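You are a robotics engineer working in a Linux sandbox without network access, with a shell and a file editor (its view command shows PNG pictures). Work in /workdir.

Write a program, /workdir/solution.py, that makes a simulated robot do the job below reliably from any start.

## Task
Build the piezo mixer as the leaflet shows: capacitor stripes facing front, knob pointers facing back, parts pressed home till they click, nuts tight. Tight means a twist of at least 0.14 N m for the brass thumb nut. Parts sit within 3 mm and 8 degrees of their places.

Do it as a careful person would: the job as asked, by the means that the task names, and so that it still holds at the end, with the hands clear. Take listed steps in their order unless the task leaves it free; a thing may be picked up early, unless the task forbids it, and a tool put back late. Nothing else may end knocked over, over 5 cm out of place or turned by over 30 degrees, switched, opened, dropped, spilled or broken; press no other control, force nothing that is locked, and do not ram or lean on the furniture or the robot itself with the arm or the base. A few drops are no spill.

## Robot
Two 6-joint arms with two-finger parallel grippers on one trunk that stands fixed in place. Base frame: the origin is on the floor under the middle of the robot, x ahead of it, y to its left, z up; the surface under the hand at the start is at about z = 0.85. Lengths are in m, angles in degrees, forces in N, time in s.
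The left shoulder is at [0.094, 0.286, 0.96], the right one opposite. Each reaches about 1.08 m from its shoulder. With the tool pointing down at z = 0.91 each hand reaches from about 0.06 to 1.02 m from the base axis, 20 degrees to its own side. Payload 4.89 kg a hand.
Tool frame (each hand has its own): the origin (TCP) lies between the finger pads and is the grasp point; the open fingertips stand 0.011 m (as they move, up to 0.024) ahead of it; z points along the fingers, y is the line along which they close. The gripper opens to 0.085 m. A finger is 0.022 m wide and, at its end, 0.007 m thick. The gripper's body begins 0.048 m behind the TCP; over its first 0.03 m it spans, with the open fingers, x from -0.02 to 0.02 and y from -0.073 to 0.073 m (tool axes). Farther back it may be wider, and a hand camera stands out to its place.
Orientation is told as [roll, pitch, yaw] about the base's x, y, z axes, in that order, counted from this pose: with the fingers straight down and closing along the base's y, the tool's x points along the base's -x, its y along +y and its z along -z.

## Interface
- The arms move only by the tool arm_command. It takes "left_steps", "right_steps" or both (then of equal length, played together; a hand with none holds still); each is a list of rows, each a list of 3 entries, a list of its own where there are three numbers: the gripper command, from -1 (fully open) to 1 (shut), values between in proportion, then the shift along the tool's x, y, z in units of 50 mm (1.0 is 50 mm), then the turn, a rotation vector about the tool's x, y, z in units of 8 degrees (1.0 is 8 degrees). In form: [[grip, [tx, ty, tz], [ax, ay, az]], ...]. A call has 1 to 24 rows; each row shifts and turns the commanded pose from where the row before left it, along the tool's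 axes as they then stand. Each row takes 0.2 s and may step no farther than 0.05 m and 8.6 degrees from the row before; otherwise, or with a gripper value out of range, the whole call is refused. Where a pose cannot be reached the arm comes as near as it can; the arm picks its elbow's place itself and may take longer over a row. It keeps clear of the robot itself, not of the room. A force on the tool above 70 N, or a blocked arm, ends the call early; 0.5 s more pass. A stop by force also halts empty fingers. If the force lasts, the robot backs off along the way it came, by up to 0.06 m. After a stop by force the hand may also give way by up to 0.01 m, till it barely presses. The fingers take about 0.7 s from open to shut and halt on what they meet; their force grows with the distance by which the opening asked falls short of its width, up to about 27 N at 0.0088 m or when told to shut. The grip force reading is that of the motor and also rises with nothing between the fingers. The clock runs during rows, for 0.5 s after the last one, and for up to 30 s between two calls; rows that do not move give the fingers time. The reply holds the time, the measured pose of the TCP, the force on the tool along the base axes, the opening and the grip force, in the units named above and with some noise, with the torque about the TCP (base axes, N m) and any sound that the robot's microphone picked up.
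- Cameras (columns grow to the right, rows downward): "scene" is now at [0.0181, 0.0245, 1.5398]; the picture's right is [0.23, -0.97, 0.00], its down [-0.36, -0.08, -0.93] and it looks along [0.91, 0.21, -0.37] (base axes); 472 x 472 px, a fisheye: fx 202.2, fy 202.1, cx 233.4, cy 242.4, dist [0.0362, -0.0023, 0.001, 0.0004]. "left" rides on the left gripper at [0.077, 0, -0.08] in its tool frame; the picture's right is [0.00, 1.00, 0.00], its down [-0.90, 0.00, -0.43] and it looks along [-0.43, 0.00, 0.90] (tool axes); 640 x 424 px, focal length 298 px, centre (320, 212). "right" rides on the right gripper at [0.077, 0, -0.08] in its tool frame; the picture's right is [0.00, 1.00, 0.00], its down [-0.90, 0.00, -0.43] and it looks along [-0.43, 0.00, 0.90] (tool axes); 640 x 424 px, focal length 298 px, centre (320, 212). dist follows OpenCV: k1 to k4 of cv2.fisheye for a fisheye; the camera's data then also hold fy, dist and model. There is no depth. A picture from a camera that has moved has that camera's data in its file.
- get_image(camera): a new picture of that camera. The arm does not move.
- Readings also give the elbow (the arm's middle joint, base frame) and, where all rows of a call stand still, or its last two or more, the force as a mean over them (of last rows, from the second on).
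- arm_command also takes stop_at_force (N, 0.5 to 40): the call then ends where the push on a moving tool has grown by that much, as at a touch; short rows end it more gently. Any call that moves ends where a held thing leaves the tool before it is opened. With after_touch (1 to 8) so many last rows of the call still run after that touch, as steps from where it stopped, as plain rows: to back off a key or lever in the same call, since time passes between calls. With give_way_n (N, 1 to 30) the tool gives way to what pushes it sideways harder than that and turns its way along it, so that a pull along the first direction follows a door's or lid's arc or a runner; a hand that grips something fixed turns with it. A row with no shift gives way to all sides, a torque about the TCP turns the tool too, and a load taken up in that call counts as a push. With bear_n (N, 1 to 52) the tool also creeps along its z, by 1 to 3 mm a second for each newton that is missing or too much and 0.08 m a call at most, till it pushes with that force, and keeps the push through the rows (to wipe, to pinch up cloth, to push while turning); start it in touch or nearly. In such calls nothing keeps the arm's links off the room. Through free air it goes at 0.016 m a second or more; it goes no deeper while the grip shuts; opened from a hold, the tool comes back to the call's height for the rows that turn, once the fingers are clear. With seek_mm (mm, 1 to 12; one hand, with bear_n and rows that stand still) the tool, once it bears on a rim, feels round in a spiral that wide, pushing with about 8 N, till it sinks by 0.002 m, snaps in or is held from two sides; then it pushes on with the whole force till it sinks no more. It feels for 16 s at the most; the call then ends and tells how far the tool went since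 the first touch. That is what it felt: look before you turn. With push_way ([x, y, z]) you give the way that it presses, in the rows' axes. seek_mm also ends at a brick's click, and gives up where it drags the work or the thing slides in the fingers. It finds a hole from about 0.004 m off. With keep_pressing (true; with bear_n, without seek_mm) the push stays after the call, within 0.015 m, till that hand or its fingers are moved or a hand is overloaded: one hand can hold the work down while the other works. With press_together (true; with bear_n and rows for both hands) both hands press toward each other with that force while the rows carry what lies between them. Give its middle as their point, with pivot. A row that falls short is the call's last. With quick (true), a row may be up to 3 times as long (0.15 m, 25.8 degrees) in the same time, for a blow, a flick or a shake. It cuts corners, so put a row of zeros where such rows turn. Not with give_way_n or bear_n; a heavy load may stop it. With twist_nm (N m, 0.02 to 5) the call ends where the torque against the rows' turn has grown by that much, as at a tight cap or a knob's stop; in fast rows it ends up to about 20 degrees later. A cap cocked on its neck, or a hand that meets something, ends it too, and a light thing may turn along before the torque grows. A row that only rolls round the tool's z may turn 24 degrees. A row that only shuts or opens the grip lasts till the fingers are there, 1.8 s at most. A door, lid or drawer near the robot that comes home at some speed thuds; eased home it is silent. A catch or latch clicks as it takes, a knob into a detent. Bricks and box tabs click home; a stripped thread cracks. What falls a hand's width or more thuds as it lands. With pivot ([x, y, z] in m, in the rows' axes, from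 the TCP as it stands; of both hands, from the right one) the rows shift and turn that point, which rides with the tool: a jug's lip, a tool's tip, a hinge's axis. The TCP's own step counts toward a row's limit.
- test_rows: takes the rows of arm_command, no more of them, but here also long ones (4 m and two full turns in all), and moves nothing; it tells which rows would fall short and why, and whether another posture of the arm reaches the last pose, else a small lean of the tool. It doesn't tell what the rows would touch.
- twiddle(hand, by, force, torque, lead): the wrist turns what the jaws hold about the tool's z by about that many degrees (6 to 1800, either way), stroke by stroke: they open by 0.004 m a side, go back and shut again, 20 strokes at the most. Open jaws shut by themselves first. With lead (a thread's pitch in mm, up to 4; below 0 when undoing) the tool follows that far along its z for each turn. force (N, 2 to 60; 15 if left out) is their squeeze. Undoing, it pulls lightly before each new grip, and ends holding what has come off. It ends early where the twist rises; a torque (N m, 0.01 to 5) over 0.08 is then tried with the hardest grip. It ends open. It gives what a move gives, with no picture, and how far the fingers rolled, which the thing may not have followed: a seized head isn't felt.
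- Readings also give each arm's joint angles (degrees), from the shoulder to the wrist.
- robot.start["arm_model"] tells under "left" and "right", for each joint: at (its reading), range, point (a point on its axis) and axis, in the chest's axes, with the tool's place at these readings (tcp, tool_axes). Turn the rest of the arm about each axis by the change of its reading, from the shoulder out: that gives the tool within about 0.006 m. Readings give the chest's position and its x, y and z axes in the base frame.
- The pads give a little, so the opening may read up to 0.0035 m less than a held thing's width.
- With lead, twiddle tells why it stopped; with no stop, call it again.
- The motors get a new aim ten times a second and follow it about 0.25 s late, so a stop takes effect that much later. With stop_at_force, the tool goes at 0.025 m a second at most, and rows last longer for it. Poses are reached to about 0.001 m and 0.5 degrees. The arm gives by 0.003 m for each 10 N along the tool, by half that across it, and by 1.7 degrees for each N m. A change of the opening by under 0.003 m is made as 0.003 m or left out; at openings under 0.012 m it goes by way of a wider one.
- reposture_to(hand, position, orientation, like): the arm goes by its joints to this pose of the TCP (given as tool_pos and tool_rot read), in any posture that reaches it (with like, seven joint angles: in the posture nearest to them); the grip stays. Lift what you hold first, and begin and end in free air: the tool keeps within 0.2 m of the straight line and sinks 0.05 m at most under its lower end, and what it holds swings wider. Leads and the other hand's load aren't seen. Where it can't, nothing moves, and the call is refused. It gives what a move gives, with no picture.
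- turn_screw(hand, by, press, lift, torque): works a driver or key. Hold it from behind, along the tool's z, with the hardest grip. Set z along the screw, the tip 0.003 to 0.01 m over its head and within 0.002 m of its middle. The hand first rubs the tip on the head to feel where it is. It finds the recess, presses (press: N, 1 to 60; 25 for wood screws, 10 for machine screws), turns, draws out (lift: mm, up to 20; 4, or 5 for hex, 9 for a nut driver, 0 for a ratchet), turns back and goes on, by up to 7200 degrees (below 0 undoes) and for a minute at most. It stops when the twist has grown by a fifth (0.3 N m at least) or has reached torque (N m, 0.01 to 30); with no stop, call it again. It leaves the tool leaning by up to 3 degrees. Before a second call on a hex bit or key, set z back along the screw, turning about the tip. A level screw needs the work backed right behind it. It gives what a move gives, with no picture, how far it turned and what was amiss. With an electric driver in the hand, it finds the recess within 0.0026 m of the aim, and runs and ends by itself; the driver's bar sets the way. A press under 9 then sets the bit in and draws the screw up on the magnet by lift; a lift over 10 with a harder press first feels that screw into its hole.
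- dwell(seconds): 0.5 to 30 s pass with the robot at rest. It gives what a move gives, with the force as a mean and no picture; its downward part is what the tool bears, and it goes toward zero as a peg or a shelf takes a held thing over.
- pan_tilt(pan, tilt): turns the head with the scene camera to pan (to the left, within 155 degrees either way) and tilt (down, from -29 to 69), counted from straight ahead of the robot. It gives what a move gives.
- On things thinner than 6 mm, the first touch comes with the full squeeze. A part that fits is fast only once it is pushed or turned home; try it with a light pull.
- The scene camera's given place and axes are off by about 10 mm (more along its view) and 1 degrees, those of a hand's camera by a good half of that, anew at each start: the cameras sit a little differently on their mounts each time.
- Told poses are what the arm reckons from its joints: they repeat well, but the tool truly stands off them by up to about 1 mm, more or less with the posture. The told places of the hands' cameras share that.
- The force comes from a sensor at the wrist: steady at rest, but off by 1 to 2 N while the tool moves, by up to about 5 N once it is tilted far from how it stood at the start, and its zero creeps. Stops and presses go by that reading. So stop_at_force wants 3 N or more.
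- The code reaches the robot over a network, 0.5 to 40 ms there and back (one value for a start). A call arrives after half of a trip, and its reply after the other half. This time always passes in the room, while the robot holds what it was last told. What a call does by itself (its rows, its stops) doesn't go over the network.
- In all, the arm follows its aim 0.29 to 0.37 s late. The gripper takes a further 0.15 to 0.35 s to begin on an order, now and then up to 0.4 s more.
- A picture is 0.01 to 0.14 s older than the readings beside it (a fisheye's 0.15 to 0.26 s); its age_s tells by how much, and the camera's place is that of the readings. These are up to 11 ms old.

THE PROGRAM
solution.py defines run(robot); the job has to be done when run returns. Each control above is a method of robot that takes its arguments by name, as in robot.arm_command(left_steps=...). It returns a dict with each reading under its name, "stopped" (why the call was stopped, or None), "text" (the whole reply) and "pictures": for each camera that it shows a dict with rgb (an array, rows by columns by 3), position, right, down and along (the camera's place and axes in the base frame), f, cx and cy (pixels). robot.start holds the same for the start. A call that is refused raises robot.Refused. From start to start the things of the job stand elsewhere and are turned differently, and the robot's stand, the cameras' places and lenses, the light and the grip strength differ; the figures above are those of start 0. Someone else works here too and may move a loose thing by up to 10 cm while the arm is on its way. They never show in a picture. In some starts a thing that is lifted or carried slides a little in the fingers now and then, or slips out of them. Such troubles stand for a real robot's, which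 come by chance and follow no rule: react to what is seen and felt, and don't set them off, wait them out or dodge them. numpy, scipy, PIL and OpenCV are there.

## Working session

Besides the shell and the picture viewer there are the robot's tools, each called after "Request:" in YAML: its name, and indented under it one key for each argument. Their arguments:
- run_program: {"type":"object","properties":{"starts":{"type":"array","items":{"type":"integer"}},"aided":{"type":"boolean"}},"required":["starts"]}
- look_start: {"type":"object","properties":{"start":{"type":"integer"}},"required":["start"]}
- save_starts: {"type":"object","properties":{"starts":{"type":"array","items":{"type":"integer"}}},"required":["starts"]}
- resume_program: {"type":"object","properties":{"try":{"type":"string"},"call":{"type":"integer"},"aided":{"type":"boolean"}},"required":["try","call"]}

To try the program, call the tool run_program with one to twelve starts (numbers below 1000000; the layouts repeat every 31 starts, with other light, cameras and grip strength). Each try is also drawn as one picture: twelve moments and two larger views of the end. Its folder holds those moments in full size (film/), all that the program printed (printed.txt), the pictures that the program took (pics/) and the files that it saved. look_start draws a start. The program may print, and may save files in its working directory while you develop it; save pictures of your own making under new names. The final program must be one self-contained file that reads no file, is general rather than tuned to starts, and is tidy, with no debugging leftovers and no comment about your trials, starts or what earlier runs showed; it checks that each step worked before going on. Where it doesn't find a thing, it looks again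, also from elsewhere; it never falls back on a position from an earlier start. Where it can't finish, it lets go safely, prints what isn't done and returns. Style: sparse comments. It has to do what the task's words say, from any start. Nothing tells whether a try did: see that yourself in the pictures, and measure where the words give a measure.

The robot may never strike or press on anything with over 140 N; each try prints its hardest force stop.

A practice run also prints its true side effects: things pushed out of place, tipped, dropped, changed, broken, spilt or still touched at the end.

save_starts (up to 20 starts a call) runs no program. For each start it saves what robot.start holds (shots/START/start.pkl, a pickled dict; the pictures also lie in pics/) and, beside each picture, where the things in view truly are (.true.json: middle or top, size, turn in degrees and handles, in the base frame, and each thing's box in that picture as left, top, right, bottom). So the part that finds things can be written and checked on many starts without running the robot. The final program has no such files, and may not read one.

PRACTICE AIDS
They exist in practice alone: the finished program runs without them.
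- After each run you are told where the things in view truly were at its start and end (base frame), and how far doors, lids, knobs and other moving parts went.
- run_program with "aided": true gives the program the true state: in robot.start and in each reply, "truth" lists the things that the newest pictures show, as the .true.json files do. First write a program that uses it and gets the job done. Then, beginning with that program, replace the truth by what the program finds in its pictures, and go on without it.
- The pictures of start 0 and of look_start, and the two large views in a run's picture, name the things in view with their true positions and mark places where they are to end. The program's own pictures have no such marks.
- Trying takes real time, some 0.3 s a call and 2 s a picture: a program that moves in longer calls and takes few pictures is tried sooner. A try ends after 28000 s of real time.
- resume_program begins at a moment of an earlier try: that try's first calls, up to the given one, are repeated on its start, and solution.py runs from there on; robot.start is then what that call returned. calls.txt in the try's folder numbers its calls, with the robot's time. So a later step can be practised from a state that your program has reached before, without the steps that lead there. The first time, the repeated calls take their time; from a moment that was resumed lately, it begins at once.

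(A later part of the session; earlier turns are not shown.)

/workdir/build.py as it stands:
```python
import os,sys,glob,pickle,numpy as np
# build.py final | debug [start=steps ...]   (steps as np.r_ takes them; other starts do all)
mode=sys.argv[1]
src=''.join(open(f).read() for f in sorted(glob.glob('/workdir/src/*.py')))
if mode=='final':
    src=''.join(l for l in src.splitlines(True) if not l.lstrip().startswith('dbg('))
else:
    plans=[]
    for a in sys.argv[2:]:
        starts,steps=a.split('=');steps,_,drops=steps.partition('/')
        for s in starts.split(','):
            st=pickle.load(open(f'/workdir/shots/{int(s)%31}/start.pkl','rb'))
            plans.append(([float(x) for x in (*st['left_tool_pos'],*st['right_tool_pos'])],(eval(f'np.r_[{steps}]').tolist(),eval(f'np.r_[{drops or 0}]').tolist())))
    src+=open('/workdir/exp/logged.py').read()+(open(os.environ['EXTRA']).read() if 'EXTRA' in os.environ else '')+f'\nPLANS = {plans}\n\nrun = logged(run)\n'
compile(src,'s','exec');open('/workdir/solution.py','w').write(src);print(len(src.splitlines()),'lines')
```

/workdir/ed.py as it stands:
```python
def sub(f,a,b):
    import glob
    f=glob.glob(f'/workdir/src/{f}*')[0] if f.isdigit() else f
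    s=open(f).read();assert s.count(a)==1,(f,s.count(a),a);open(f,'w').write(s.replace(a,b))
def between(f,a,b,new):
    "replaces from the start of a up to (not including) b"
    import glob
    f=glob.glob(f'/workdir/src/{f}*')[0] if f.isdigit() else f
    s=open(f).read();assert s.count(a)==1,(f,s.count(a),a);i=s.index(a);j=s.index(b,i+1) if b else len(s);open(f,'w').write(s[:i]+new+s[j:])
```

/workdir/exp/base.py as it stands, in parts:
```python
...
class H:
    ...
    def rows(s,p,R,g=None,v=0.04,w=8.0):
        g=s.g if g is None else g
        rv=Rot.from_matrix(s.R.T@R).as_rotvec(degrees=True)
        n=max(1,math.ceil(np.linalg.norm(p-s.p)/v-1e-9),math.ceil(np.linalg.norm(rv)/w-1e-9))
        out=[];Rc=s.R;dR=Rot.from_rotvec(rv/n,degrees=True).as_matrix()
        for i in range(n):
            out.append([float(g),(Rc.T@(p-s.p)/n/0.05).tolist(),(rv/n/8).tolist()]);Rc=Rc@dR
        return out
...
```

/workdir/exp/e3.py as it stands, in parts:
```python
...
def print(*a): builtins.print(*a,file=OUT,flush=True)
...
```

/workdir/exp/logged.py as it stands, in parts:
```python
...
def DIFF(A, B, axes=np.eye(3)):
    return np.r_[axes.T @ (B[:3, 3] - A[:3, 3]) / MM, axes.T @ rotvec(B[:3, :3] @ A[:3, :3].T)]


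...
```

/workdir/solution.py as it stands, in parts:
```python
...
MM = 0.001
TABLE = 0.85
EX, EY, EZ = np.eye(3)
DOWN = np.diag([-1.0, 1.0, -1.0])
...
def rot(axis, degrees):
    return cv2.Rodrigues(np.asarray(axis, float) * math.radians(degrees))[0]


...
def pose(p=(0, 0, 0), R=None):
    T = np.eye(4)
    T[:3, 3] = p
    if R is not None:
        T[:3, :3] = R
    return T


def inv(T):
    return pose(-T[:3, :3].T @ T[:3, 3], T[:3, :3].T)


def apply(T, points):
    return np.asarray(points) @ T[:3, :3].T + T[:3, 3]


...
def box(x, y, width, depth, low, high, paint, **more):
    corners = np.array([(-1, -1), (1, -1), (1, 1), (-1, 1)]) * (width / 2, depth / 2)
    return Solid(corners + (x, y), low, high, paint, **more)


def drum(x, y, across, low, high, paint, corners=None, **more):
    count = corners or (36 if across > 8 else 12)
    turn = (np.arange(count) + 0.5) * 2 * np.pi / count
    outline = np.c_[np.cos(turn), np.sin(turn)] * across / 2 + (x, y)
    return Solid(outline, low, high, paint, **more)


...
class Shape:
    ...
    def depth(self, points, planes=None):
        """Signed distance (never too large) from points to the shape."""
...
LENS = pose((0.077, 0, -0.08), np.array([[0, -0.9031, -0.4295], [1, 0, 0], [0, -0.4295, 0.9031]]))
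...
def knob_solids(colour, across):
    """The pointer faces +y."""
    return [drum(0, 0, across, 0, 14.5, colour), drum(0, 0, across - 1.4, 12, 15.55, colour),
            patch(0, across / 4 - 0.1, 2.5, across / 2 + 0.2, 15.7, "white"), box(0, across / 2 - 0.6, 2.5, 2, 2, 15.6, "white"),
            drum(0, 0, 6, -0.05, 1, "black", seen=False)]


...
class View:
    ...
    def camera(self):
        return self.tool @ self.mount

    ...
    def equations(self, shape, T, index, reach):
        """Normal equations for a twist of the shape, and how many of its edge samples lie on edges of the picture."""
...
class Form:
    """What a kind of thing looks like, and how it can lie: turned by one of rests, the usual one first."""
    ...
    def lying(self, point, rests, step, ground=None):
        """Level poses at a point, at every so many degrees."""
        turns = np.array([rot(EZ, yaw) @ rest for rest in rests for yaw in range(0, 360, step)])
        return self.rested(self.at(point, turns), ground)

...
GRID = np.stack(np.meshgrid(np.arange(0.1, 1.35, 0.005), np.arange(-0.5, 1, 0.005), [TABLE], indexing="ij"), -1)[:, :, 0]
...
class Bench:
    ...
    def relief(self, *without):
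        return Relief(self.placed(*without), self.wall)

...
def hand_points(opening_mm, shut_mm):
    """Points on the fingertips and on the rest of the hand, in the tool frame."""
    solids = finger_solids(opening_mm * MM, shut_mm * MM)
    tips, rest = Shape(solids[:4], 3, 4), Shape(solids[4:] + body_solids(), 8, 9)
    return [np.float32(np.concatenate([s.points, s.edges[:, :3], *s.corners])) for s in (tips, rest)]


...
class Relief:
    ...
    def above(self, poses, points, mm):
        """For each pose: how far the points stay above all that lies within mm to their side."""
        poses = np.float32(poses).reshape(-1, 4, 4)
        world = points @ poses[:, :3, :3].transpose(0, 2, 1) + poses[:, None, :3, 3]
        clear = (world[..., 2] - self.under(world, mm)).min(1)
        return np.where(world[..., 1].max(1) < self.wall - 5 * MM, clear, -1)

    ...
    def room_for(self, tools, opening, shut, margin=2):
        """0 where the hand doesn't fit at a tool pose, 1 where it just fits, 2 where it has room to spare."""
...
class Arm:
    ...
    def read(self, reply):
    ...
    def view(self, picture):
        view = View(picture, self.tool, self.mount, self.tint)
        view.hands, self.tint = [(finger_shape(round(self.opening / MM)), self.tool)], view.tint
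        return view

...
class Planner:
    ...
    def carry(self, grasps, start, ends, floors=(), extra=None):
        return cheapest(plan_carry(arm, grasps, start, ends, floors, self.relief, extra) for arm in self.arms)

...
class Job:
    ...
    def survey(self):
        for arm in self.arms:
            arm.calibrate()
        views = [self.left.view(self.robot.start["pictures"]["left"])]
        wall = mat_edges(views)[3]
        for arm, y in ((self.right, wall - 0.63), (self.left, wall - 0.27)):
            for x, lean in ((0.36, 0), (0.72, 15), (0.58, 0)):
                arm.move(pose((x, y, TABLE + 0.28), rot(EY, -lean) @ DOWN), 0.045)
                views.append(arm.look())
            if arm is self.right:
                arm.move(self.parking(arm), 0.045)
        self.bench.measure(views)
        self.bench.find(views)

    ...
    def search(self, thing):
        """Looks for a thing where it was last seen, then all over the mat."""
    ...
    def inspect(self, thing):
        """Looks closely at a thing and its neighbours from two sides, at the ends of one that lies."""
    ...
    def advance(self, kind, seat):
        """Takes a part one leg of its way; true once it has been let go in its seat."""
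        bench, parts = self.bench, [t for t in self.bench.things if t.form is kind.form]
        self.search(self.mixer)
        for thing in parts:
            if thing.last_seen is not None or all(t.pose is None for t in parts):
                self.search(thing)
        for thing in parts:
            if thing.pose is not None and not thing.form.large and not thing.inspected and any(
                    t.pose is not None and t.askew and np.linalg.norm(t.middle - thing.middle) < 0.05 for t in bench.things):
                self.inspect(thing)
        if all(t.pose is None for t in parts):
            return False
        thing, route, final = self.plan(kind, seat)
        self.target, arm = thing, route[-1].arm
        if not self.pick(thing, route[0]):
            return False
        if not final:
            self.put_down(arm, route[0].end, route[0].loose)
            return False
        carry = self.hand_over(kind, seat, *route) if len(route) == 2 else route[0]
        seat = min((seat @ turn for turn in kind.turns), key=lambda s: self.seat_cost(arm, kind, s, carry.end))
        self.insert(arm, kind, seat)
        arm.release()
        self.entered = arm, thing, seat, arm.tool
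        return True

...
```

```bash
cd /workdir && cat src/50_room.py src/55_grasp.py src/65_kinds.py src/70_route.py
```

```text
@functools.cache
def hand_points(opening_mm, shut_mm):
    """Points on the fingertips and on the rest of the hand, in the tool frame."""
    solids = finger_solids(opening_mm * MM, shut_mm * MM)
    tips, rest = Shape(solids[:4], 3, 4), Shape(solids[4:] + body_solids(), 8, 9)
    return [np.float32(np.concatenate([s.points, s.edges[:, :3], *s.corners])) for s in (tips, rest)]


def arm_points(side, q):
    """Points along the middle of the arm's links."""
    tool, corner = chain(side, q)
    top, elbow, fore, fore_end, knee, wrist = np.moveaxis(corner, 1, 0)
    z, inward = tool[:, :3, 2], unit(knee - fore_end)
    links = ((top, elbow, 5), (fore - 0.035 * inward, fore_end, 10), (fore_end - 0.02 * inward, knee + 0.03 * inward, 5),
             (knee, wrist + 0.3 * (wrist - knee), 4), (wrist - 0.03 * z, wrist + 0.11 * z, 4))
    return np.concatenate([np.linspace(a, b, count, axis=1) for a, b, count in links], 1)


class Relief:
    """The heights of everything on the table in cells of 1 mm, and the wall on the left."""

    CORNER, CELLS = np.array([0.1, -0.6]), (1280, 1440)

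    def __init__(self, placed, wall):
        self.wall = wall
        height = np.full(self.CELLS, TABLE, np.float32)
        for corners in sorted((apply(T, c) for shape, T in placed for c in shape.corners), key=lambda c: c[:, 2].max()):
            outline = np.rint(hull((corners[:, :2] - self.CORNER)[:, ::-1] / MM - 0.5)).astype(np.int32)
            cv2.fillConvexPoly(height, outline, max(TABLE, corners[:, 2].max()))
        self.maps = {0: (height, 1)}

    def widened(self, mm):
        if mm not in self.maps:
            cell = 1 if mm < 6 else 2 if mm < 20 else 8
            coarse = cv2.dilate(self.maps[0][0], np.ones((cell, cell), np.uint8), anchor=(0, 0))[::cell, ::cell]
            self.maps[mm] = cv2.dilate(coarse, disc(round(mm / cell))), cell
        return self.maps[mm]

    def under(self, points, mm):
        height, cell = self.widened(mm)
        i, j = (np.clip(((points[..., k] - self.CORNER[k]) / (cell * MM)).astype(np.int32), 0, height.shape[k] - 1)
                for k in (0, 1))
        return height[i, j]

    def above(self, poses, points, mm):
        """For each pose: how far the points stay above all that lies within mm to their side."""
        poses = np.float32(poses).reshape(-1, 4, 4)
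        world = points @ poses[:, :3, :3].transpose(0, 2, 1) + poses[:, None, :3, 3]
        clear = (world[..., 2] - self.under(world, mm)).min(1)
        return np.where(world[..., 1].max(1) < self.wall - 5 * MM, clear, -1)

    def arm_clear(self, side, q):
        points = arm_points(side, q)
        return ((points[..., 2] - 0.055 > self.under(points, 48)) & (points[..., 1] < self.wall - 0.055)).all(1)

    def room_for(self, tools, opening, shut, margin=2):
        """0 where the hand doesn't fit at a tool pose, 1 where it just fits, 2 where it has room to spare."""
        tips, rest = hand_points(round(opening / MM), round(shut / MM))
        fits = (self.above(tools, tips, margin) > (margin - 1.5) * MM) & (self.above(tools, rest, 3 * margin) > 1.5 * margin * MM)
        room = fits.astype(int)
        if fits.any():
            room[fits] += (self.above(tools[fits], tips, 5) > 0.5 * MM) & (self.above(tools[fits], rest, 12) > 7 * MM)
        return room

    def headroom(self, tools, opening, load=None):
        """How far hand and load stay above what they might brush on their way."""
        points = np.concatenate(hand_points(5 * math.ceil(opening / MM / 5 - 0.1), 5 * math.floor(opening / MM / 5)))[::2]
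        return self.above(tools, points if load is None else np.r_[points, np.float32(load)], 12)

    def transit(self, side, start, goal, opening, load=None):
        """Tool poses from one set of joint angles to another, lifted over what lies between."""
        t = np.linspace(0, 1, 61)[:, None]
        ease, bump = np.clip(1.3 * t - 0.15, 0, 1), np.clip(np.minimum(t, 1 - t) / 0.2, 0, 1)
        needed = np.minimum(15 * MM, self.headroom(chain(side, [start, goal])[0], opening, load).min() - 3 * MM)
        for lift, swing in ((0, 0), (3, 0), (6, 0), (6, 8), (10, 0), (15, 0), (15, 12), (25, 0), (25, 20)):
            q = start + (ease if lift else t) * (goal - start) + bump * (swing * SIDE[side], -lift, 0, -lift, 0, 0)
            tools = chain(side, q)[0]
            if ((q > np.minimum(JOINT_LOW, np.minimum(start, goal)) - 4).all() and self.arm_clear(side, q[4:-4]).all()
                    and self.headroom(tools[2:-2], opening, load).min() > needed):
                return thinned(tools)
        return None


def thinned(tools):
    """Few poses that follow the same way, each within one row of the last."""
    kept = [tools[0]]
    for tool, following in zip(tools[1:], tools[2:]):
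        distance, angle = gap_between(kept[-1], following)
        if distance > 0.045 or angle > 8.2:
            kept += line(kept[-1], tool, 0.046, 8.3)
    return kept[1:] + line(kept[-1], tools[-1], 0.046, 8.3)


FINGER_GAP, RELEASE_GAP = 5 * MM, 3.5 * MM


class Grasps:
    """Ways to pinch a part: tool poses in its frame, with widths and costs."""

    def __init__(self, pinches, angles=range(0, 360, 5)):
        """angles: of the fingers about the closing axis; at 0 they lie across the part, at 90 they point down it."""
        rows = []
        for axis, width, middle, deep, cost in pinches:
            for angle in angles:
                z = rot(axis, angle) @ np.cross(axis, EZ)
                rows.append(np.r_[np.cross(axis, z), axis, z, np.r_[middle, width, deep] * MM, cost])
        rows = np.array(rows)
        self.axes, self.middle = rows[:, :9].reshape(-1, 3, 3).transpose(0, 2, 1), rows[:, 9:12]
        self.width, self.deep, self.cost = rows[:, 12], rows[:, 13:14], rows[:, 14]

    def where(self, chosen):
        some = copy.copy(self)
        vars(some).update({name: values[chosen] for name, values in vars(self).items()})
        return some

    def clear_of(self, floors):
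        """Tool poses with the fingertips kept above floors (normal and height in the part's frame), and their costs."""
        x, y, z = np.moveaxis(self.axes, 2, 0)
        tip = self.middle + self.deep * z
        usable = np.ones(len(tip), bool)
        for normal, height in [*floors] * 2:
            low = tip @ normal - 11 * MM * np.abs(x @ normal) - (self.width / 2 + 12 * MM) * np.abs(y @ normal)
            way = normal - (y @ normal)[:, None] * y
            tip = tip + way * (np.maximum(height - low, 0) / np.maximum(way @ normal, 0.1))[:, None]
            usable &= z @ normal < -0.35
        past, aside = dot(tip - self.middle, z), np.abs(dot(tip - self.middle, x))
        usable &= (past > 0) & (aside < 11 * MM)
        tools = np.tile(np.eye(4), (len(tip), 1, 1))
        tools[:, :3, :3], tools[:, :3, 3] = self.axes, tip - finger_reach(self.width)[:, None] * z
        cost = self.cost + 0.4 * np.maximum(5 - past / MM, 0) + 0.3 * np.maximum(aside / MM - 5, 0)
        return tools[usable], self.width[usable], cost[usable]


def flat_pinches(axis, width, height, deep, cost=0.0, y=0.0):
    """Pinches of two faces at a height of the part (mm), with the fingertips reaching deep past that point."""
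    return [(s * axis, width, (0, y, height), deep, cost) for s in (-1, 1)]


def round_pinches(width, height, deep, cost=0.0, angles=range(0, 360, 10)):
    return [(rot(EZ, angle) @ EY, width, (0, 0, height), deep, cost) for angle in angles]


def loose_pinches(points):
    """Level pinches across a thing however it lies, given by points about its middle; skew ones cost more."""
    axes, pinches = np.array([rot(EZ, angle) @ EY for angle in range(0, 360, 10)]), []
    for aside in (0, -7, 7):
        spans = [points[np.abs(points @ np.cross(axis, EZ) / MM - aside) < 11] @ axis / MM for axis in axes]
        widths = np.array([np.ptp(span) for span in spans])
        skew = widths - np.min([np.roll(widths, k) for k in range(-4, 5)], 0)
        pinches += [(axis, np.ceil(width), axis * (span.min() + width / 2) + aside * np.cross(axis, EZ) + 2 * EZ,
                     9, (extra + abs(aside)) / 2) for axis, span, width, extra in zip(axes, spans, widths, skew)]
    return pinches


def level_floor(at, height=TABLE):
    """A plane just over a height, in the frame of a part at a pose."""
    return at[2, :3], height + 2 * MM - at[2, 3]


def posture(side, tools, lift=0.05):
    """Joint angles at tool poses, and what each costs: infinite where it, or the way up from it, is out of reach."""
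    q, fine = joints_for(side, tools)
    high, fine_high = joints_for(side, shifted(tools, lift * EZ))
    lean = np.degrees(np.arccos(np.clip(-tools[:, 2, 2], -1, 1)))
    cost = (lean / 30) ** 2 + np.maximum(30 - high[:, 2], 0) / 10 + np.maximum(np.abs(q[:, 5]) - 150, 0) / 15
    return q, np.where(fine & fine_high & (lean < 68) & (np.abs(high - q).max(1) < 45), cost, np.inf)


class Carry:
    """One hand's plan to take a part from one pose to another."""

    def __init__(self, arm, grasp, width, end, cost):
        self.arm, self.grasp, self.width, self.end, self.cost = arm, grasp, width, end, cost
        self.loose = False


def plan_carry(arm, grasps, start, ends, floors, relief, extra=None):
    """The cheapest carry from start to any of ends, or None; extra gives further costs of grasps."""
    around = relief.under(start[:3, 3] + 0.022 * SPINS[::9, :3, 0], 4).round(3)
    heights = {TABLE, *around[around < start[2, 3] + 0.02].astype(float).round(3)}
    held, width, cost = map(np.concatenate, zip(*(grasps.clear_of([level_floor(start, h), *floors]) for h in heights)))
    if not len(held):
        return None
    q_pick, pick_cost = posture(arm.side, start @ held)
    cost = cost + pick_cost + 6 * np.abs((start @ held)[:, 2, 1]) + np.abs(q_pick[:, 5] - arm.joints[5]) / 600
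    if extra:
        cost = cost + extra(held)
    usable = np.isfinite(cost) & relief.arm_clear(arm.side, q_pick)
    if not usable.any():
        return None
    held, width, cost, q_pick = held[usable], width[usable], cost[usable], q_pick[usable]
    places = (np.array(ends)[:, None] @ held).reshape(-1, 4, 4)
    of = np.tile(np.arange(len(held)), len(ends))
    q_place, place_cost = posture(arm.side, places)
    total = cost[of] + place_cost + np.abs(q_place[:, 5] - q_pick[of, 5]) / 400
    order = np.argsort(total)[:np.isfinite(total).sum()]
    pick_room, best = np.full(len(held), -1), None
    for first in range(0, len(order), 60):
        batch = order[first:first + 60]
        if best and total[batch[0]] >= best.cost:
            break
        batch = batch[relief.arm_clear(arm.side, q_place[batch])]
        for w in np.unique(width[of[batch]]):
            some = batch[width[of[batch]] == w]
            new = np.unique(of[some][pick_room[of[some]] < 0])
            pick_room[new] = relief.room_for(start @ held[new], w + 2 * FINGER_GAP, w)
            some = some[pick_room[of[some]] > 0]
            for k, room in zip(some, relief.room_for(places[some], w + 2 * RELEASE_GAP, w)):
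                price = total[k] + 1.5 * (2 - pick_room[of[k]]) + 0.7 * (2 - room)
                if room and (best is None or price < best.cost):
                    best = Carry(arm, held[of[k]], w, ends[k // len(held)], price)
    return best


def on_chassis(place, height, yaw=0):
    return pose(np.r_[place, height] * MM, rot(EZ, yaw))


class Kind:
    """A kind of part: how it is held, how its seat takes it and which turns of it are alike.

    Above its seat it first touches at the height rim; the fingertips stay above floor in its own frame (mm).
    Parts that never lie upright have grasps to give them to the other hand with.
    """

    def __init__(self, name, form, pinches, floor, rim, turns=(0,), lean=25, force=27, give=None):
        self.name, self.form, self.grasps, self.give = name, form, Grasps(pinches), give
        self.floor, self.rim, self.lean, self.force = (EZ, floor * MM), rim * MM, lean, force
        self.turns = [pose(R=rot(EZ, turn)) for turn in turns]

    def steep(self, grasps):
        """Costs of grasps for putting the part in."""
        lean = np.degrees(np.arccos(np.clip(-grasps[:, 2, 2], -1, 1)))
        return np.where(lean < self.lean + 1, lean / 25, np.inf)


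def leaflet_steps():
    """The parts and their seats on the chassis, in the leaflet's order."""
    upright, on_side, on_head = np.eye(3), rot(EX, 90), rot(EX, 180)
    rolled = [upright, *(on_side @ rot(EZ, angle) for angle in range(0, 360, 60)), on_head]
    battery = Kind("battery", Form(battery_solids(), "teal", 4.5, [upright, on_side, rot(EY, -90)], by_marks=print_up),
                   flat_pinches(EY, 26, 10, 8), 7, 6)
    beside_stripe = ((range(70, 111, 10), 0), ((0, 180), 1), (range(250, 291, 10), 2))
    capacitor = Kind("capacitor", Form(capacitor_solids(), "purple", 3.5, rolled, spin=1, by_marks=striped),
                     [p for angles, cost in beside_stripe for height, deep, more in ((13, 10, 0), (16, 6, 1), (19, 5, 2.5))
                      for p in round_pinches(21.3, height, deep, cost + more, angles)], 3, 7,
                     give=Grasps(round_pinches(21.3, -4, 8, angles=range(0, 360, 5)), [0]))
    module = Kind("module", Form(module_solids(), "orange", 4.5, [upright, on_side, on_head]),
                  [p for axis in (EX, EY) for p in flat_pinches(axis, 27.8, 8, 8) + flat_pinches(axis, 27.8, 11, 3, 1)],
                  2.5, 6.6, range(0, 360, 90))
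    panel = Kind("panel", Form(panel_solids(), "grey", 8, stand=12), flat_pinches(EX, 53, 12, 8, y=6), 5, 13.7, lean=35, force=8)
    nut = Kind("nut", Form(nut_solids(), "brass", 3, [upright, on_side], yaw=0), round_pinches(20, 5, 3), 2, 9.8,
               range(0, 360, 30), lean=0, force=8)
    steps = [(battery, on_chassis(BATTERY_BAY, BOARD + 0.7))]
    steps += [(capacitor, on_chassis(place, SOCKET_TOP + 0.4)) for place in CAP_SOCKETS]
    steps += [(module, on_chassis(MODULE_SOCKET, SOCKET_TOP + 0.4))]
    for colour, x in CHANNEL_X.items():
        sides = flat_pinches(EY, 39, 15.7, 8) + flat_pinches(EY, 39, 15.7, 2.5, 1)
        card = Kind(f"{colour} card", Form(card_solids(colour), colour, 4, [rot(EY, 90), on_head]),
                    flat_pinches(EX, 11.6, 19.7, 7) + sides, 4.7, 6.5, (0, 180), give=Grasps(sides, range(-15, 16, 5)))
        steps += [(card, on_chassis((x, 0), SLOT_TOP + 0.7))]
    steps += [(panel, on_chassis((0, 0), POST_TOP - 0.4))] + [(nut, on_chassis(place, POST_TOP + 1.7)) for place in POSTS]
    for colour, place in SHAFTS.items():
        across = 27.4 if colour == "black" else 19.4
        form = Form(knob_solids(colour, across), colour, 3, rolled, spin=1, by_marks=functools.partial(pointed, across / 2))
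        knob = Kind(f"{colour} knob", form, round_pinches(across, 8, 5), 3, 10.2, force=19)
        steps += [(knob, on_chassis(place, POST_TOP + 3.5))]
    return steps


def cheapest(carries):
    return min(filter(None, carries), key=lambda carry: carry.cost, default=None)


def price(route):
    """How awkward one carry or a hand-over is; the slant that each hand-over has doesn't count."""
    return sum(carry.cost for carry in route) - 5 * (len(route) - 1) if route else np.inf


class Planner:
    """Finds the way of one part to its seat: in one hand, from hand to hand, or first to a stop-over."""

    def __init__(self, arms, bench, kind, thing, seats):
        self.arms, self.kind, self.seats, self.start = arms, kind, seats, thing.pose
        self.relief = bench.relief(thing)
        self.spots = bench.free_spots(self.relief)

    def carry(self, grasps, start, ends, floors=(), extra=None):
        return cheapest(plan_carry(arm, grasps, start, ends, floors, self.relief, extra) for arm in self.arms)

    def finish(self, start):
        """The one or two carries that bring the part from a pose into its seat, or None."""
        kind = self.kind
        direct = self.carry(kind.grasps, start, self.seats, [kind.floor], kind.steep)
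        routes = [direct and [direct]]
        if kind.give and price(routes[0]) > 4:
            routes += [self.hand_over(start, *pair) for pair in (self.arms, self.arms[::-1])]
        return min(routes, key=price)

    def hand_over(self, start, giver, taker):
        side = SIDE[taker.side]
        give = plan_carry(giver, self.kind.give, start, [start], [], self.relief)
        for spot in self.spots if give else ():
            offer = pose(spot + 0.085 * EZ, rot(EX, 45 * side) @ rot(EZ, 90 * side) @ DOWN)
            q, cost = posture(giver.side, offer[None])
            if np.isfinite(cost[0]) and self.relief.arm_clear(giver.side, q)[0]:
                give.end = offer @ inv(give.grasp)
                if take := self.take_over(taker, give.end, give.grasp, give.width):
                    return [give, take]
        return None

    def take_over(self, taker, start, other_grasp, other_width):
        """The carry that takes the part at a pose out of the other hand and into its seat."""
        kind, fingers = self.kind, finger_shape(round(other_width / MM))
        width = round(kind.grasps.width.min() / MM)
        tips = hand_points(width + 14, width)[0][::3]

        def clear_of_giver(grasps):
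            cost = kind.steep(grasps)
            usable = np.flatnonzero(np.isfinite(cost))
            into = inv(other_grasp) @ grasps[usable]
            gap = fingers.depth(tips @ into[:, :3, :3].transpose(0, 2, 1) + into[:, None, :3, 3]).min(1)
            cost[usable] += np.where(gap > 2 * MM, np.maximum(5 - gap / MM, 0) / 3, np.inf)
            return cost

        grasps = kind.grasps.where(kind.grasps.width < (width + 2) * MM)
        return plan_carry(taker, grasps, start, self.seats, [kind.floor], self.relief, clear_of_giver)

    def stop_over(self, limit):
        """A carry to a bare spot from where the part goes on at a price under limit, or at least lies nearer to upright."""
        form, start, fallback = self.kind.form, self.start, None
        rests = [rest for rest in form.rests if not (self.kind.give and rest[2, 2] > 0.9)]
        for spot in self.spots[:2]:
            for rest in rests:
                ends = list(form.lying(spot, [rest], 30))
                while ends and (carry := self.carry(self.kind.grasps, start, ends, [level_floor(ends[0])])):
                    if max(price(self.finish(carry.end)), carry.cost) < limit:
                        return carry
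                    if rest[2, 2] > start[2, 2] + 0.5 and limit == np.inf:
                        fallback = fallback or carry
                    ends = [end for end in ends if gap_between(end, carry.end)[1] > 40]
        return fallback

    def fetch(self):
        """A carry that brings the part to a bare spot in whatever pinch reaches it, tipped towards its usual way of lying."""
        form, start = self.kind.form, self.start
        middle = pose(apply(start, form.middle))
        grasps = Grasps(loose_pinches(apply(start, form.shape.points) - middle[:3, 3]), range(30, 155, 10))
        up = start[:3, :3] @ form.rests[0][2]
        up = -up if up[2] < 0 and self.kind.name.endswith("card") else up
        lean = math.degrees(math.acos(np.clip(up[2], -1, 1))) * (self.kind.name != "capacitor")
        for tip in sorted({min(lean, most) * (lean > 25) for most in (70, 50, 0)}, reverse=True):
            turns = [rot(EZ, yaw) @ rot(unit(np.cross(up + 1e-6, EZ)), tip) @ start[:3, :3] for yaw in range(0, 360, 45)]
            ends = [shifted(end, 6 * MM * EZ) @ inv(start) @ middle
                    for spot in self.spots[:2] for end in form.rested(form.at(spot, np.array(turns)))]
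            if ends and (carry := self.carry(grasps, middle, ends, [level_floor(ends[0])])):
                carry.grasp, carry.end = inv(start) @ middle @ carry.grasp, carry.end @ inv(middle) @ start
                carry.loose = True
                return carry
        return None
```

```bash
cd /workdir && cat > lint.py <<'E'
import ast,re,collections
src=open('solution.py').read();t=ast.parse(src)
words=collections.Counter(re.findall(r'[A-Za-z_]\w*',src))
for n in ast.walk(t):
    if isinstance(n,(ast.FunctionDef,ast.ClassDef)) and words[n.name]<2 and not n.name.startswith('__') and n.name!='run': print('unused def',n.name)
    if isinstance(n,ast.Attribute) and isinstance(n.ctx,ast.Store):
        if not any(isinstance(m,ast.Attribute) and m.attr==n.attr and isinstance(m.ctx,ast.Load) for m in ast.walk(t)): print('unused attr',n.attr)
for n in t.body:
    if isinstance(n,ast.Assign):
        for m in ast.walk(n.targets[0]):
            if isinstance(m,ast.Name) and words[m.id]<2: print('unused const',m.id)
for f in ast.walk(t):
    if isinstance(f,ast.FunctionDef):
        st={m.id for m in ast.walk(f) if isinstance(m,ast.Name) and isinstance(m.ctx,ast.Store)}|{a.arg for a in f.args.args}
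        ld={m.id for m in ast.walk(f) if isinstance(m,ast.Name) and isinstance(m.ctx,ast.Load)}
        u=st-ld-{'_','self'}
        if u: print('unused local',f.name,u)
L=src.splitlines();print('max line',max(map(len,L)),sum(len(l)>120 for l in L),'over 120;',sum(len(l)>130 for l in L),'over 130')
print([i+1 for i,l in enumerate(L) if re.search('dbg|ERR|DIFF|truth|open\\(',l)])
E
python lint.py; grep -n "print(" solution.py
```

```text
max line 140 36 over 120; 2 over 130
[]
2075:        print(f"Stopped: {trouble}. Not done:", ", ".join(kind.name for kind, _ in job.steps[done:]))
```

```bash
cd /workdir && awk 'length>120{print FILENAME":"FNR": "$0}' src/*.py | grep -v "dbg("
```

```text
src/10_kin.py:68:     return [pose(A[:3, 3] + t * (B[:3, 3] - A[:3, 3]), A[:3, :3] @ rot(axis, t)) for t in np.arange(1, count + 1) / count]
src/25_parts.py:82:             patch(0, across / 4 - 0.1, 2.5, across / 2 + 0.2, 15.7, "white"), box(0, across / 2 - 0.6, 2.5, 2, 2, 15.6, "white"),
src/25_parts.py:88:     return [box(0, 0, 136, 124, 0, 3, "pink"), box(0, -35.5, 136, 53, 3, 14, "pink"), box(0, 41, 136, 42, 3, 14, "pink"), *slits]
src/25_parts.py:120:     return [box(0, 0, 60, 76, -142, -68, "pad"), drum(0, 0, 78, -150, -90, "pad"), box(-38, 0, 26, 32, -117, -78, "pad"),
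src/30_fit.py:70:         self.depth, self.paint = (cv2.resize(a, self.size, interpolation=cv2.INTER_NEAREST) for a in (1 / nearness, paint))
src/30_fit.py:105:         """Across edge samples: steps in pixels, the edge strength at each, and the steps that a twist of the shape makes."""
src/30_fit.py:114:         colour = sum(cv2.remap(self.rgb, np.float32(across + s * along[:, None]), None, cv2.INTER_LINEAR) for s in (-1, 0, 1))
src/30_fit.py:146:             H, g, found = map(sum, zip(*(view.equations(shape, T, index, reach) for view, index in zip(views, samples))))
src/40_find.py:51:         return np.array([mm, mm, free * min(mm, 3 + 7 * self.large), free * tilt, free * tilt, self.yaw * degrees, 2 * self.spin * degrees])
src/40_find.py:193:     """A capacitor's pose, turned end for end if the views show its purple foot where the lid should be, or the reverse."""
src/40_find.py:202:     """A capacitor's pose, right way up and turned to where the stripe laps over the rim of its lid, if the views show that."""
src/45_bench.py:3: GRID = np.stack(np.meshgrid(np.arange(0.1, 1.35, 0.005), np.arange(-0.5, 1, 0.005), [TABLE], indexing="ij"), -1)[:, :, 0]
src/45_bench.py:63:         foot, left = (x[rows[0], 0] - 0.005, y[0, paper[rows[:4]].any(0)].max()) if len(rows) else (back - 0.2, self.wall)
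src/45_bench.py:66:         solids = [box(foot + 100 + 5 * i, left - 210, 200 - 10 * i, 440, 17 * i, 17 * i + 17, "paper") for i in range(16)]
src/45_bench.py:67:         solids += [box(back + 200, 0, 400, 2000, 0, 1000, "paper"), box(foot + 180, right - 300, 400, 600, 0, 320, "paper"),
src/45_bench.py:110:         if thing.name == "nut" and T[:3, 2] @ (EZ if thing.last_seen is None else thing.last_seen[:3, 2] + 0.2 * EZ) < 0:
src/45_bench.py:124:                     free &= not any(form.shape.hides(apply(inv(T), [twin]), apply(inv(T), v.camera[:3, 3]))[0] for v in showing)
src/45_bench.py:129:             same = [i for i, (_, other, at) in enumerate(leaders) if overlap(form, T, other, at) or overlap(other, at, form, T)]
src/45_bench.py:180:         """Refines the pose of a thing in the fingers, allowing for a slide where the view shows one; false if none fits."""
src/45_bench.py:206:         points = points[(x > self.front + 0.07) & (x < self.foot - 0.1) & (y > self.right + 0.06) & (y < self.wall - 0.2)]
src/50_room.py:16:     links = ((top, elbow, 5), (fore - 0.035 * inward, fore_end, 10), (fore_end - 0.02 * inward, knee + 0.03 * inward, 5),
src/50_room.py:61:         fits = (self.above(tools, tips, margin) > (margin - 1.5) * MM) & (self.above(tools, rest, 3 * margin) > 1.5 * margin * MM)
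src/50_room.py:69:         points = np.concatenate(hand_points(5 * math.ceil(opening / MM / 5 - 0.1), 5 * math.floor(opening / MM / 5)))[::2]
src/65_kinds.py:33:                      [p for angles, cost in beside_stripe for height, deep, more in ((13, 10, 0), (16, 6, 1), (19, 5, 2.5))
src/65_kinds.py:39:     panel = Kind("panel", Form(panel_solids(), "grey", 8, stand=12), flat_pinches(EX, 53, 12, 8, y=6), 5, 13.7, lean=35, force=8)
src/65_kinds.py:50:     steps += [(panel, on_chassis((0, 0), POST_TOP - 0.4))] + [(nut, on_chassis(place, POST_TOP + 1.7)) for place in POSTS]
src/65_kinds.py:53:         form = Form(knob_solids(colour, across), colour, 3, rolled, spin=1, by_marks=functools.partial(pointed, across / 2))
src/70_route.py:62:         """A carry to a bare spot from where the part goes on at a price under limit, or at least lies nearer to upright."""
src/70_route.py:77:         """A carry that brings the part to a bare spot in whatever pinch reaches it, tipped towards its usual way of lying."""
src/70_route.py:85:             turns = [rot(EZ, yaw) @ rot(unit(np.cross(up + 1e-6, EZ)), tip) @ start[:3, :3] for yaw in range(0, 360, 45)]
src/80_job.py:32:         return pose((0.35, -0.38, TABLE + 0.23) if arm is self.right else (0.4, min(0.38, self.bench.wall - 0.22), TABLE + 0.5), DOWN)
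src/80_job.py:67:         """A picture of a point from about a distance, looking nearly along way, from another side than the view unlike."""
src/80_job.py:70:         tools = np.array([pose(point - turn @ apply(LENS, distance * np.array(aim)), turn) for aim in aims for turn in turns])
src/80_job.py:128:         things = [t for t in things if self.mixer.form.shape.depth(apply(inv(self.mixer.pose), t.middle)) < 0.02] or things
src/80_job.py:160:             if distance > 0.01 or angle > 12 or not self.bench.relief(thing).room_for(tool[None], opening, carry.width, 1)[0]:
src/80_job.py:397:                     t.pose is not None and t.askew and np.linalg.norm(t.middle - thing.middle) < 0.05 for t in bench.things):
```

```bash
cd /workdir && cp -r src tmp/src_022 && export OMP_NUM_THREADS=1 PYTHONPATH=/workdir:$PYTHONPATH && cat > tmp/wrap.py <<'E'
from ed import *
sub('10','''    return [pose(A[:3, 3] + t * (B[:3, 3] - A[:3, 3]), A[:3, :3] @ rot(axis, t)) for t in np.arange(1, count + 1) / count]''',
'''    return [pose(A[:3, 3] + t * (B[:3, 3] - A[:3, 3]), A[:3, :3] @ rot(axis, t))
            for t in np.arange(1, count + 1) / count]''')
sub('25','''15.7, "white"), box(0, across / 2 - 0.6, 2.5, 2, 2, 15.6, "white"),
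            drum(0, 0, 6,''','''15.7, "white"),
            box(0, across / 2 - 0.6, 2.5, 2, 2, 15.6, "white"), drum(0, 0, 6,''')
sub('25','''3, 14, "pink"), box(0, 41, 136''','''3, 14, "pink"),
            box(0, 41, 136''')
sub('25','''-90, "pad"), box(-38, 0, 26, 32, -117, -78, "pad"),
            box(0, 0, 30, 30, -28, 2, "pad", at=LENS), box(55''','''-90, "pad"),
            box(-38, 0, 26, 32, -117, -78, "pad"), box(0, 0, 30, 30, -28, 2, "pad", at=LENS),
            box(55''')
sub('30','''interpolation=cv2.INTER_NEAREST) for a in (1 / nearness, paint))''','''interpolation=cv2.INTER_NEAREST)
                                  for a in (1 / nearness, paint))''')
sub('30','Across edge samples: steps in pixels, the edge strength at each, and the steps that a twist of the shape makes.','Across edge samples: steps in pixels, the edge strength at each, and the steps that a twist makes.')
sub('30','''None, cv2.INTER_LINEAR) for s in (-1, 0, 1))''','''None, cv2.INTER_LINEAR)
                     for s in (-1, 0, 1))''')
sub('30','''            H, g, found = map(sum, zip(*(view.equations(shape, T, index, reach) for view, index in zip(views, samples))))''',
'''            terms = [view.equations(shape, T, index, reach) for view, index in zip(views, samples)]
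            H, g, found = map(sum, zip(*terms))''')
sub('40','''free * min(mm, 3 + 7 * self.large), free * tilt, free * tilt, self.yaw''','''free * min(mm, 3 + 7 * self.large),
                         free * tilt, free * tilt, self.yaw''')
sub('40',"A capacitor's pose, turned end for end if the views show its purple foot where the lid should be, or the reverse.","A capacitor's pose, turned end for end if the views show its purple foot and its lid swapped.")
sub('40',"A capacitor's pose, right way up and turned to where the stripe laps over the rim of its lid, if the views show that.","A capacitor's pose, right way up and turned to where the views show the stripe lap over the rim of its lid.")
sub('45','''GRID = np.stack(np.meshgrid(np.arange(0.1, 1.35, 0.005), np.arange(-0.5, 1, 0.005), [TABLE], indexing="ij"), -1)[:, :, 0]''',
'''GRID = np.array([[(x, y, TABLE) for y in np.arange(-0.5, 1, 0.005)] for x in np.arange(0.1, 1.35, 0.005)])''')
sub('45','''        foot, left = (x[rows[0], 0] - 0.005, y[0, paper[rows[:4]].any(0)].max()) if len(rows) else (back - 0.2, self.wall)
        self.foot = foot
        foot, left, back, right, front = np.array([foot, left, back, self.right, self.front]) / MM
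        solids = [box(foot + 100 + 5 * i, left - 210, 200 - 10 * i, 440, 17 * i, 17 * i + 17, "paper") for i in range(16)]
        solids += [box(back + 200, 0, 400, 2000, 0, 1000, "paper"), box(foot + 180, right - 300, 400, 600, 0, 320, "paper"),
''','''        self.foot = x[rows[0], 0] - 0.005 if len(rows) else back - 0.2
        left = y[0, paper[rows[:4]].any(0)].max() if len(rows) else self.wall
        foot, left, back, right, front = np.array([self.foot, left, back, self.right, self.front]) / MM
        solids = [box(foot + 100 + 5 * i, left - 210, 200 - 10 * i, 440, 17 * i, 17 * i + 17, "paper")
                  for i in range(16)]
        solids += [box(back + 200, 0, 400, 2000, 0, 1000, "paper"),
                   box(foot + 180, right - 300, 400, 600, 0, 320, "paper"),
''')
sub('45','''        if thing.name == "nut" and T[:3, 2] @ (EZ if thing.last_seen is None else thing.last_seen[:3, 2] + 0.2 * EZ) < 0:''',
'''        sense = EZ if thing.last_seen is None else thing.last_seen[:3, 2] + 0.2 * EZ
        if thing.name == "nut" and T[:3, 2] @ sense < 0:''')
sub('45','''apply(inv(T), v.camera[:3, 3]))[0] for v in showing)''','''apply(inv(T), v.camera[:3, 3]))[0]
                                    for v in showing)''')
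sub('45','''in enumerate(leaders) if overlap''','''in enumerate(leaders)
                    if overlap''')
sub('45','Refines the pose of a thing in the fingers, allowing for a slide where the view shows one; false if none fits.','Refines the pose of a thing in the fingers, where it may have slid; false if none fits.')
sub('45','''        points = points[(x > self.front + 0.07) & (x < self.foot - 0.1) & (y > self.right + 0.06) & (y < self.wall - 0.2)]''',
'''        points = points[(x > self.front + 0.07) & (x < self.foot - 0.1)
                        & (y > self.right + 0.06) & (y < self.wall - 0.2)]''')
sub('50','''fore_end, 10), (fore_end - 0.02 * inward, knee + 0.03 * inward, 5),
''','''fore_end, 10),
             (fore_end - 0.02 * inward, knee + 0.03 * inward, 5),
''')
sub('50','''        fits = (self.above(tools, tips, margin) > (margin - 1.5) * MM) & (self.above(tools, rest, 3 * margin) > 1.5 * margin * MM)''',
'''        fits = self.above(tools, tips, margin) > (margin - 1.5) * MM
        fits &= self.above(tools, rest, 3 * margin) > 1.5 * margin * MM''')
sub('50','''        points = np.concatenate(hand_points(5 * math.ceil(opening / MM / 5 - 0.1), 5 * math.floor(opening / MM / 5)))[::2]''',
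'''        fifth = opening / MM / 5
        points = np.concatenate(hand_points(5 * math.ceil(fifth - 0.1), 5 * math.floor(fifth)))[::2]''')
sub('65','''in beside_stripe for height''','''in beside_stripe
                      for height''')
sub('65','''stand=12), flat_pinches''','''stand=12),
                 flat_pinches''')
sub('65','''POST_TOP - 0.4))] + [(nut''','''POST_TOP - 0.4))]
    steps += [(nut''')
sub('65','''        form = Form(knob_solids(colour, across), colour, 3, rolled, spin=1, by_marks=functools.partial(pointed, across / 2))''',
'''        form = Form(knob_solids(colour, across), colour, 3, rolled, spin=1,
                    by_marks=functools.partial(pointed, across / 2))''')
sub('70','A carry to a bare spot from where the part goes on at a price under limit, or at least lies nearer to upright.','A carry to a bare spot from where the part goes on at a price under limit, or lies nearer to upright.')
sub('70','A carry that brings the part to a bare spot in whatever pinch reaches it, tipped towards its usual way of lying.','A carry to a bare spot in whatever pinch reaches the part, which tips it towards its usual way of lying.')
sub('70','''@ start[:3, :3] for yaw in''','''@ start[:3, :3]
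                     for yaw in''')
sub('80','''        return pose((0.35, -0.38, TABLE + 0.23) if arm is self.right else (0.4, min(0.38, self.bench.wall - 0.22), TABLE + 0.5), DOWN)''',
'''        if arm is self.right:
            return pose((0.35, -0.38, TABLE + 0.23), DOWN)
        return pose((0.4, min(0.38, self.bench.wall - 0.22), TABLE + 0.5), DOWN)''')
sub('80','A picture of a point from about a distance, looking nearly along way, from another side than the view unlike.','A picture of a point from about a distance, nearly along way, from another side than the view unlike.')
sub('80','''turn) for aim in aims for turn in turns])''','''turn)
                          for aim in aims for turn in turns])''')
sub('80','''        things = [t for t in things if self.mixer.form.shape.depth(apply(inv(self.mixer.pose), t.middle)) < 0.02] or things
''','''        in_the_way = [t for t in things if self.mixer.form.shape.depth(apply(inv(self.mixer.pose), t.middle)) < 0.02]
        things = in_the_way or things
''')
sub('80','''            if distance > 0.01 or angle > 12 or not self.bench.relief(thing).room_for(tool[None], opening, carry.width, 1)[0]:''',
'''            room = self.bench.relief(thing).room_for(tool[None], opening, carry.width, 1)[0]
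            if distance > 0.01 or angle > 12 or not room:''')
sub('80','''        for thing in parts:
            if thing.pose is not None and not thing.form.large and not thing.inspected and any(
                    t.pose is not None and t.askew and np.linalg.norm(t.middle - thing.middle) < 0.05 for t in bench.things):
                self.inspect(thing)''','''        for thing in parts:
            if thing.pose is not None and not thing.form.large and not thing.inspected and any(
                    t.pose is not None and t.askew and np.linalg.norm(t.middle - thing.middle) < 0.05
                    for t in bench.things):
                self.inspect(thing)''')
E
python tmp/wrap.py && python build.py final && python lint.py && cat fake.py | head -50 && python - <<'E'
import numpy as np
import solution as S
G=np.stack(np.meshgrid(np.arange(0.1, 1.35, 0.005), np.arange(-0.5, 1, 0.005), [.85], indexing="ij"), -1)[:, :, 0]
print(G.shape,S.GRID.shape,np.abs(G-S.GRID).max())
E
```

```text
2103 lines
max line 120 0 over 120; 0 over 130
[]
"""kinematic stand-in for dry runs: blank pictures, no contact"""
from dev import *
class Fake:
    class Refused(Exception): pass
    def __init__(s,start):
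        s.start=start;s.T={};s.w={};s.t=0;s.calls=0
        for h in SIDE:
            s.T[h]=pose(start[h+'_tool_pos'],Rotation.from_euler('xyz',start[h+'_tool_rot'],degrees=True).as_matrix()@DOWN);s.w[h]=.085
    def reply(s):
        r={'stopped':None,'text':'','time':round(s.t,1),'pictures':{}}
        for h in SIDE:
            q,ok=joints_for(h,s.T[h]);q=q[0]
            r.update({h+'_tool_pos':s.T[h][:3,3].round(4).tolist(),h+'_tool_rot':Rotation.from_matrix(s.T[h][:3,:3]@DOWN.T).as_euler('xyz',degrees=True).tolist(),h+'_joint angles':[q[0],q[1],0,*q[2:]],h+'_gripper_width':s.w[h],h+'_force':[0,0,0],h+'_gripper_force':0})
        return r
    def arm_command(s,left_steps=None,right_steps=None,**k):
        s.calls+=1
        for h,rows in (('left',left_steps),('right',right_steps)):
            if not rows: continue
            assert len(rows)<=24
            for g,t,a in rows:
                assert np.linalg.norm(t)<=1.0001 and np.linalg.norm(a)*8<=8.6,(t,a)
                s.T[h]=s.T[h]@pose(np.array(t)*.05,rot(np.array(a),8));s.w[h]=max(.02,.0425*(1-g));s.t+=.2
        s.t+=.5;return s.reply()
    def twiddle(s,**k): r=s.reply();r['stopped']='twist';return r
    def get_image(s,camera):
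        C=s.T[camera]@LENS;p=dict(s.start['pictures'][camera]);p.update(position=C[:3,3],right=C[:3,0],down=C[:3,1],along=C[:3,2],rgb=np.zeros((424,640,3),'u1'))
        return {'pictures':{camera:p},'stopped':None,'text':''}
(250, 300, 3) (250, 300, 3) 0.0
```

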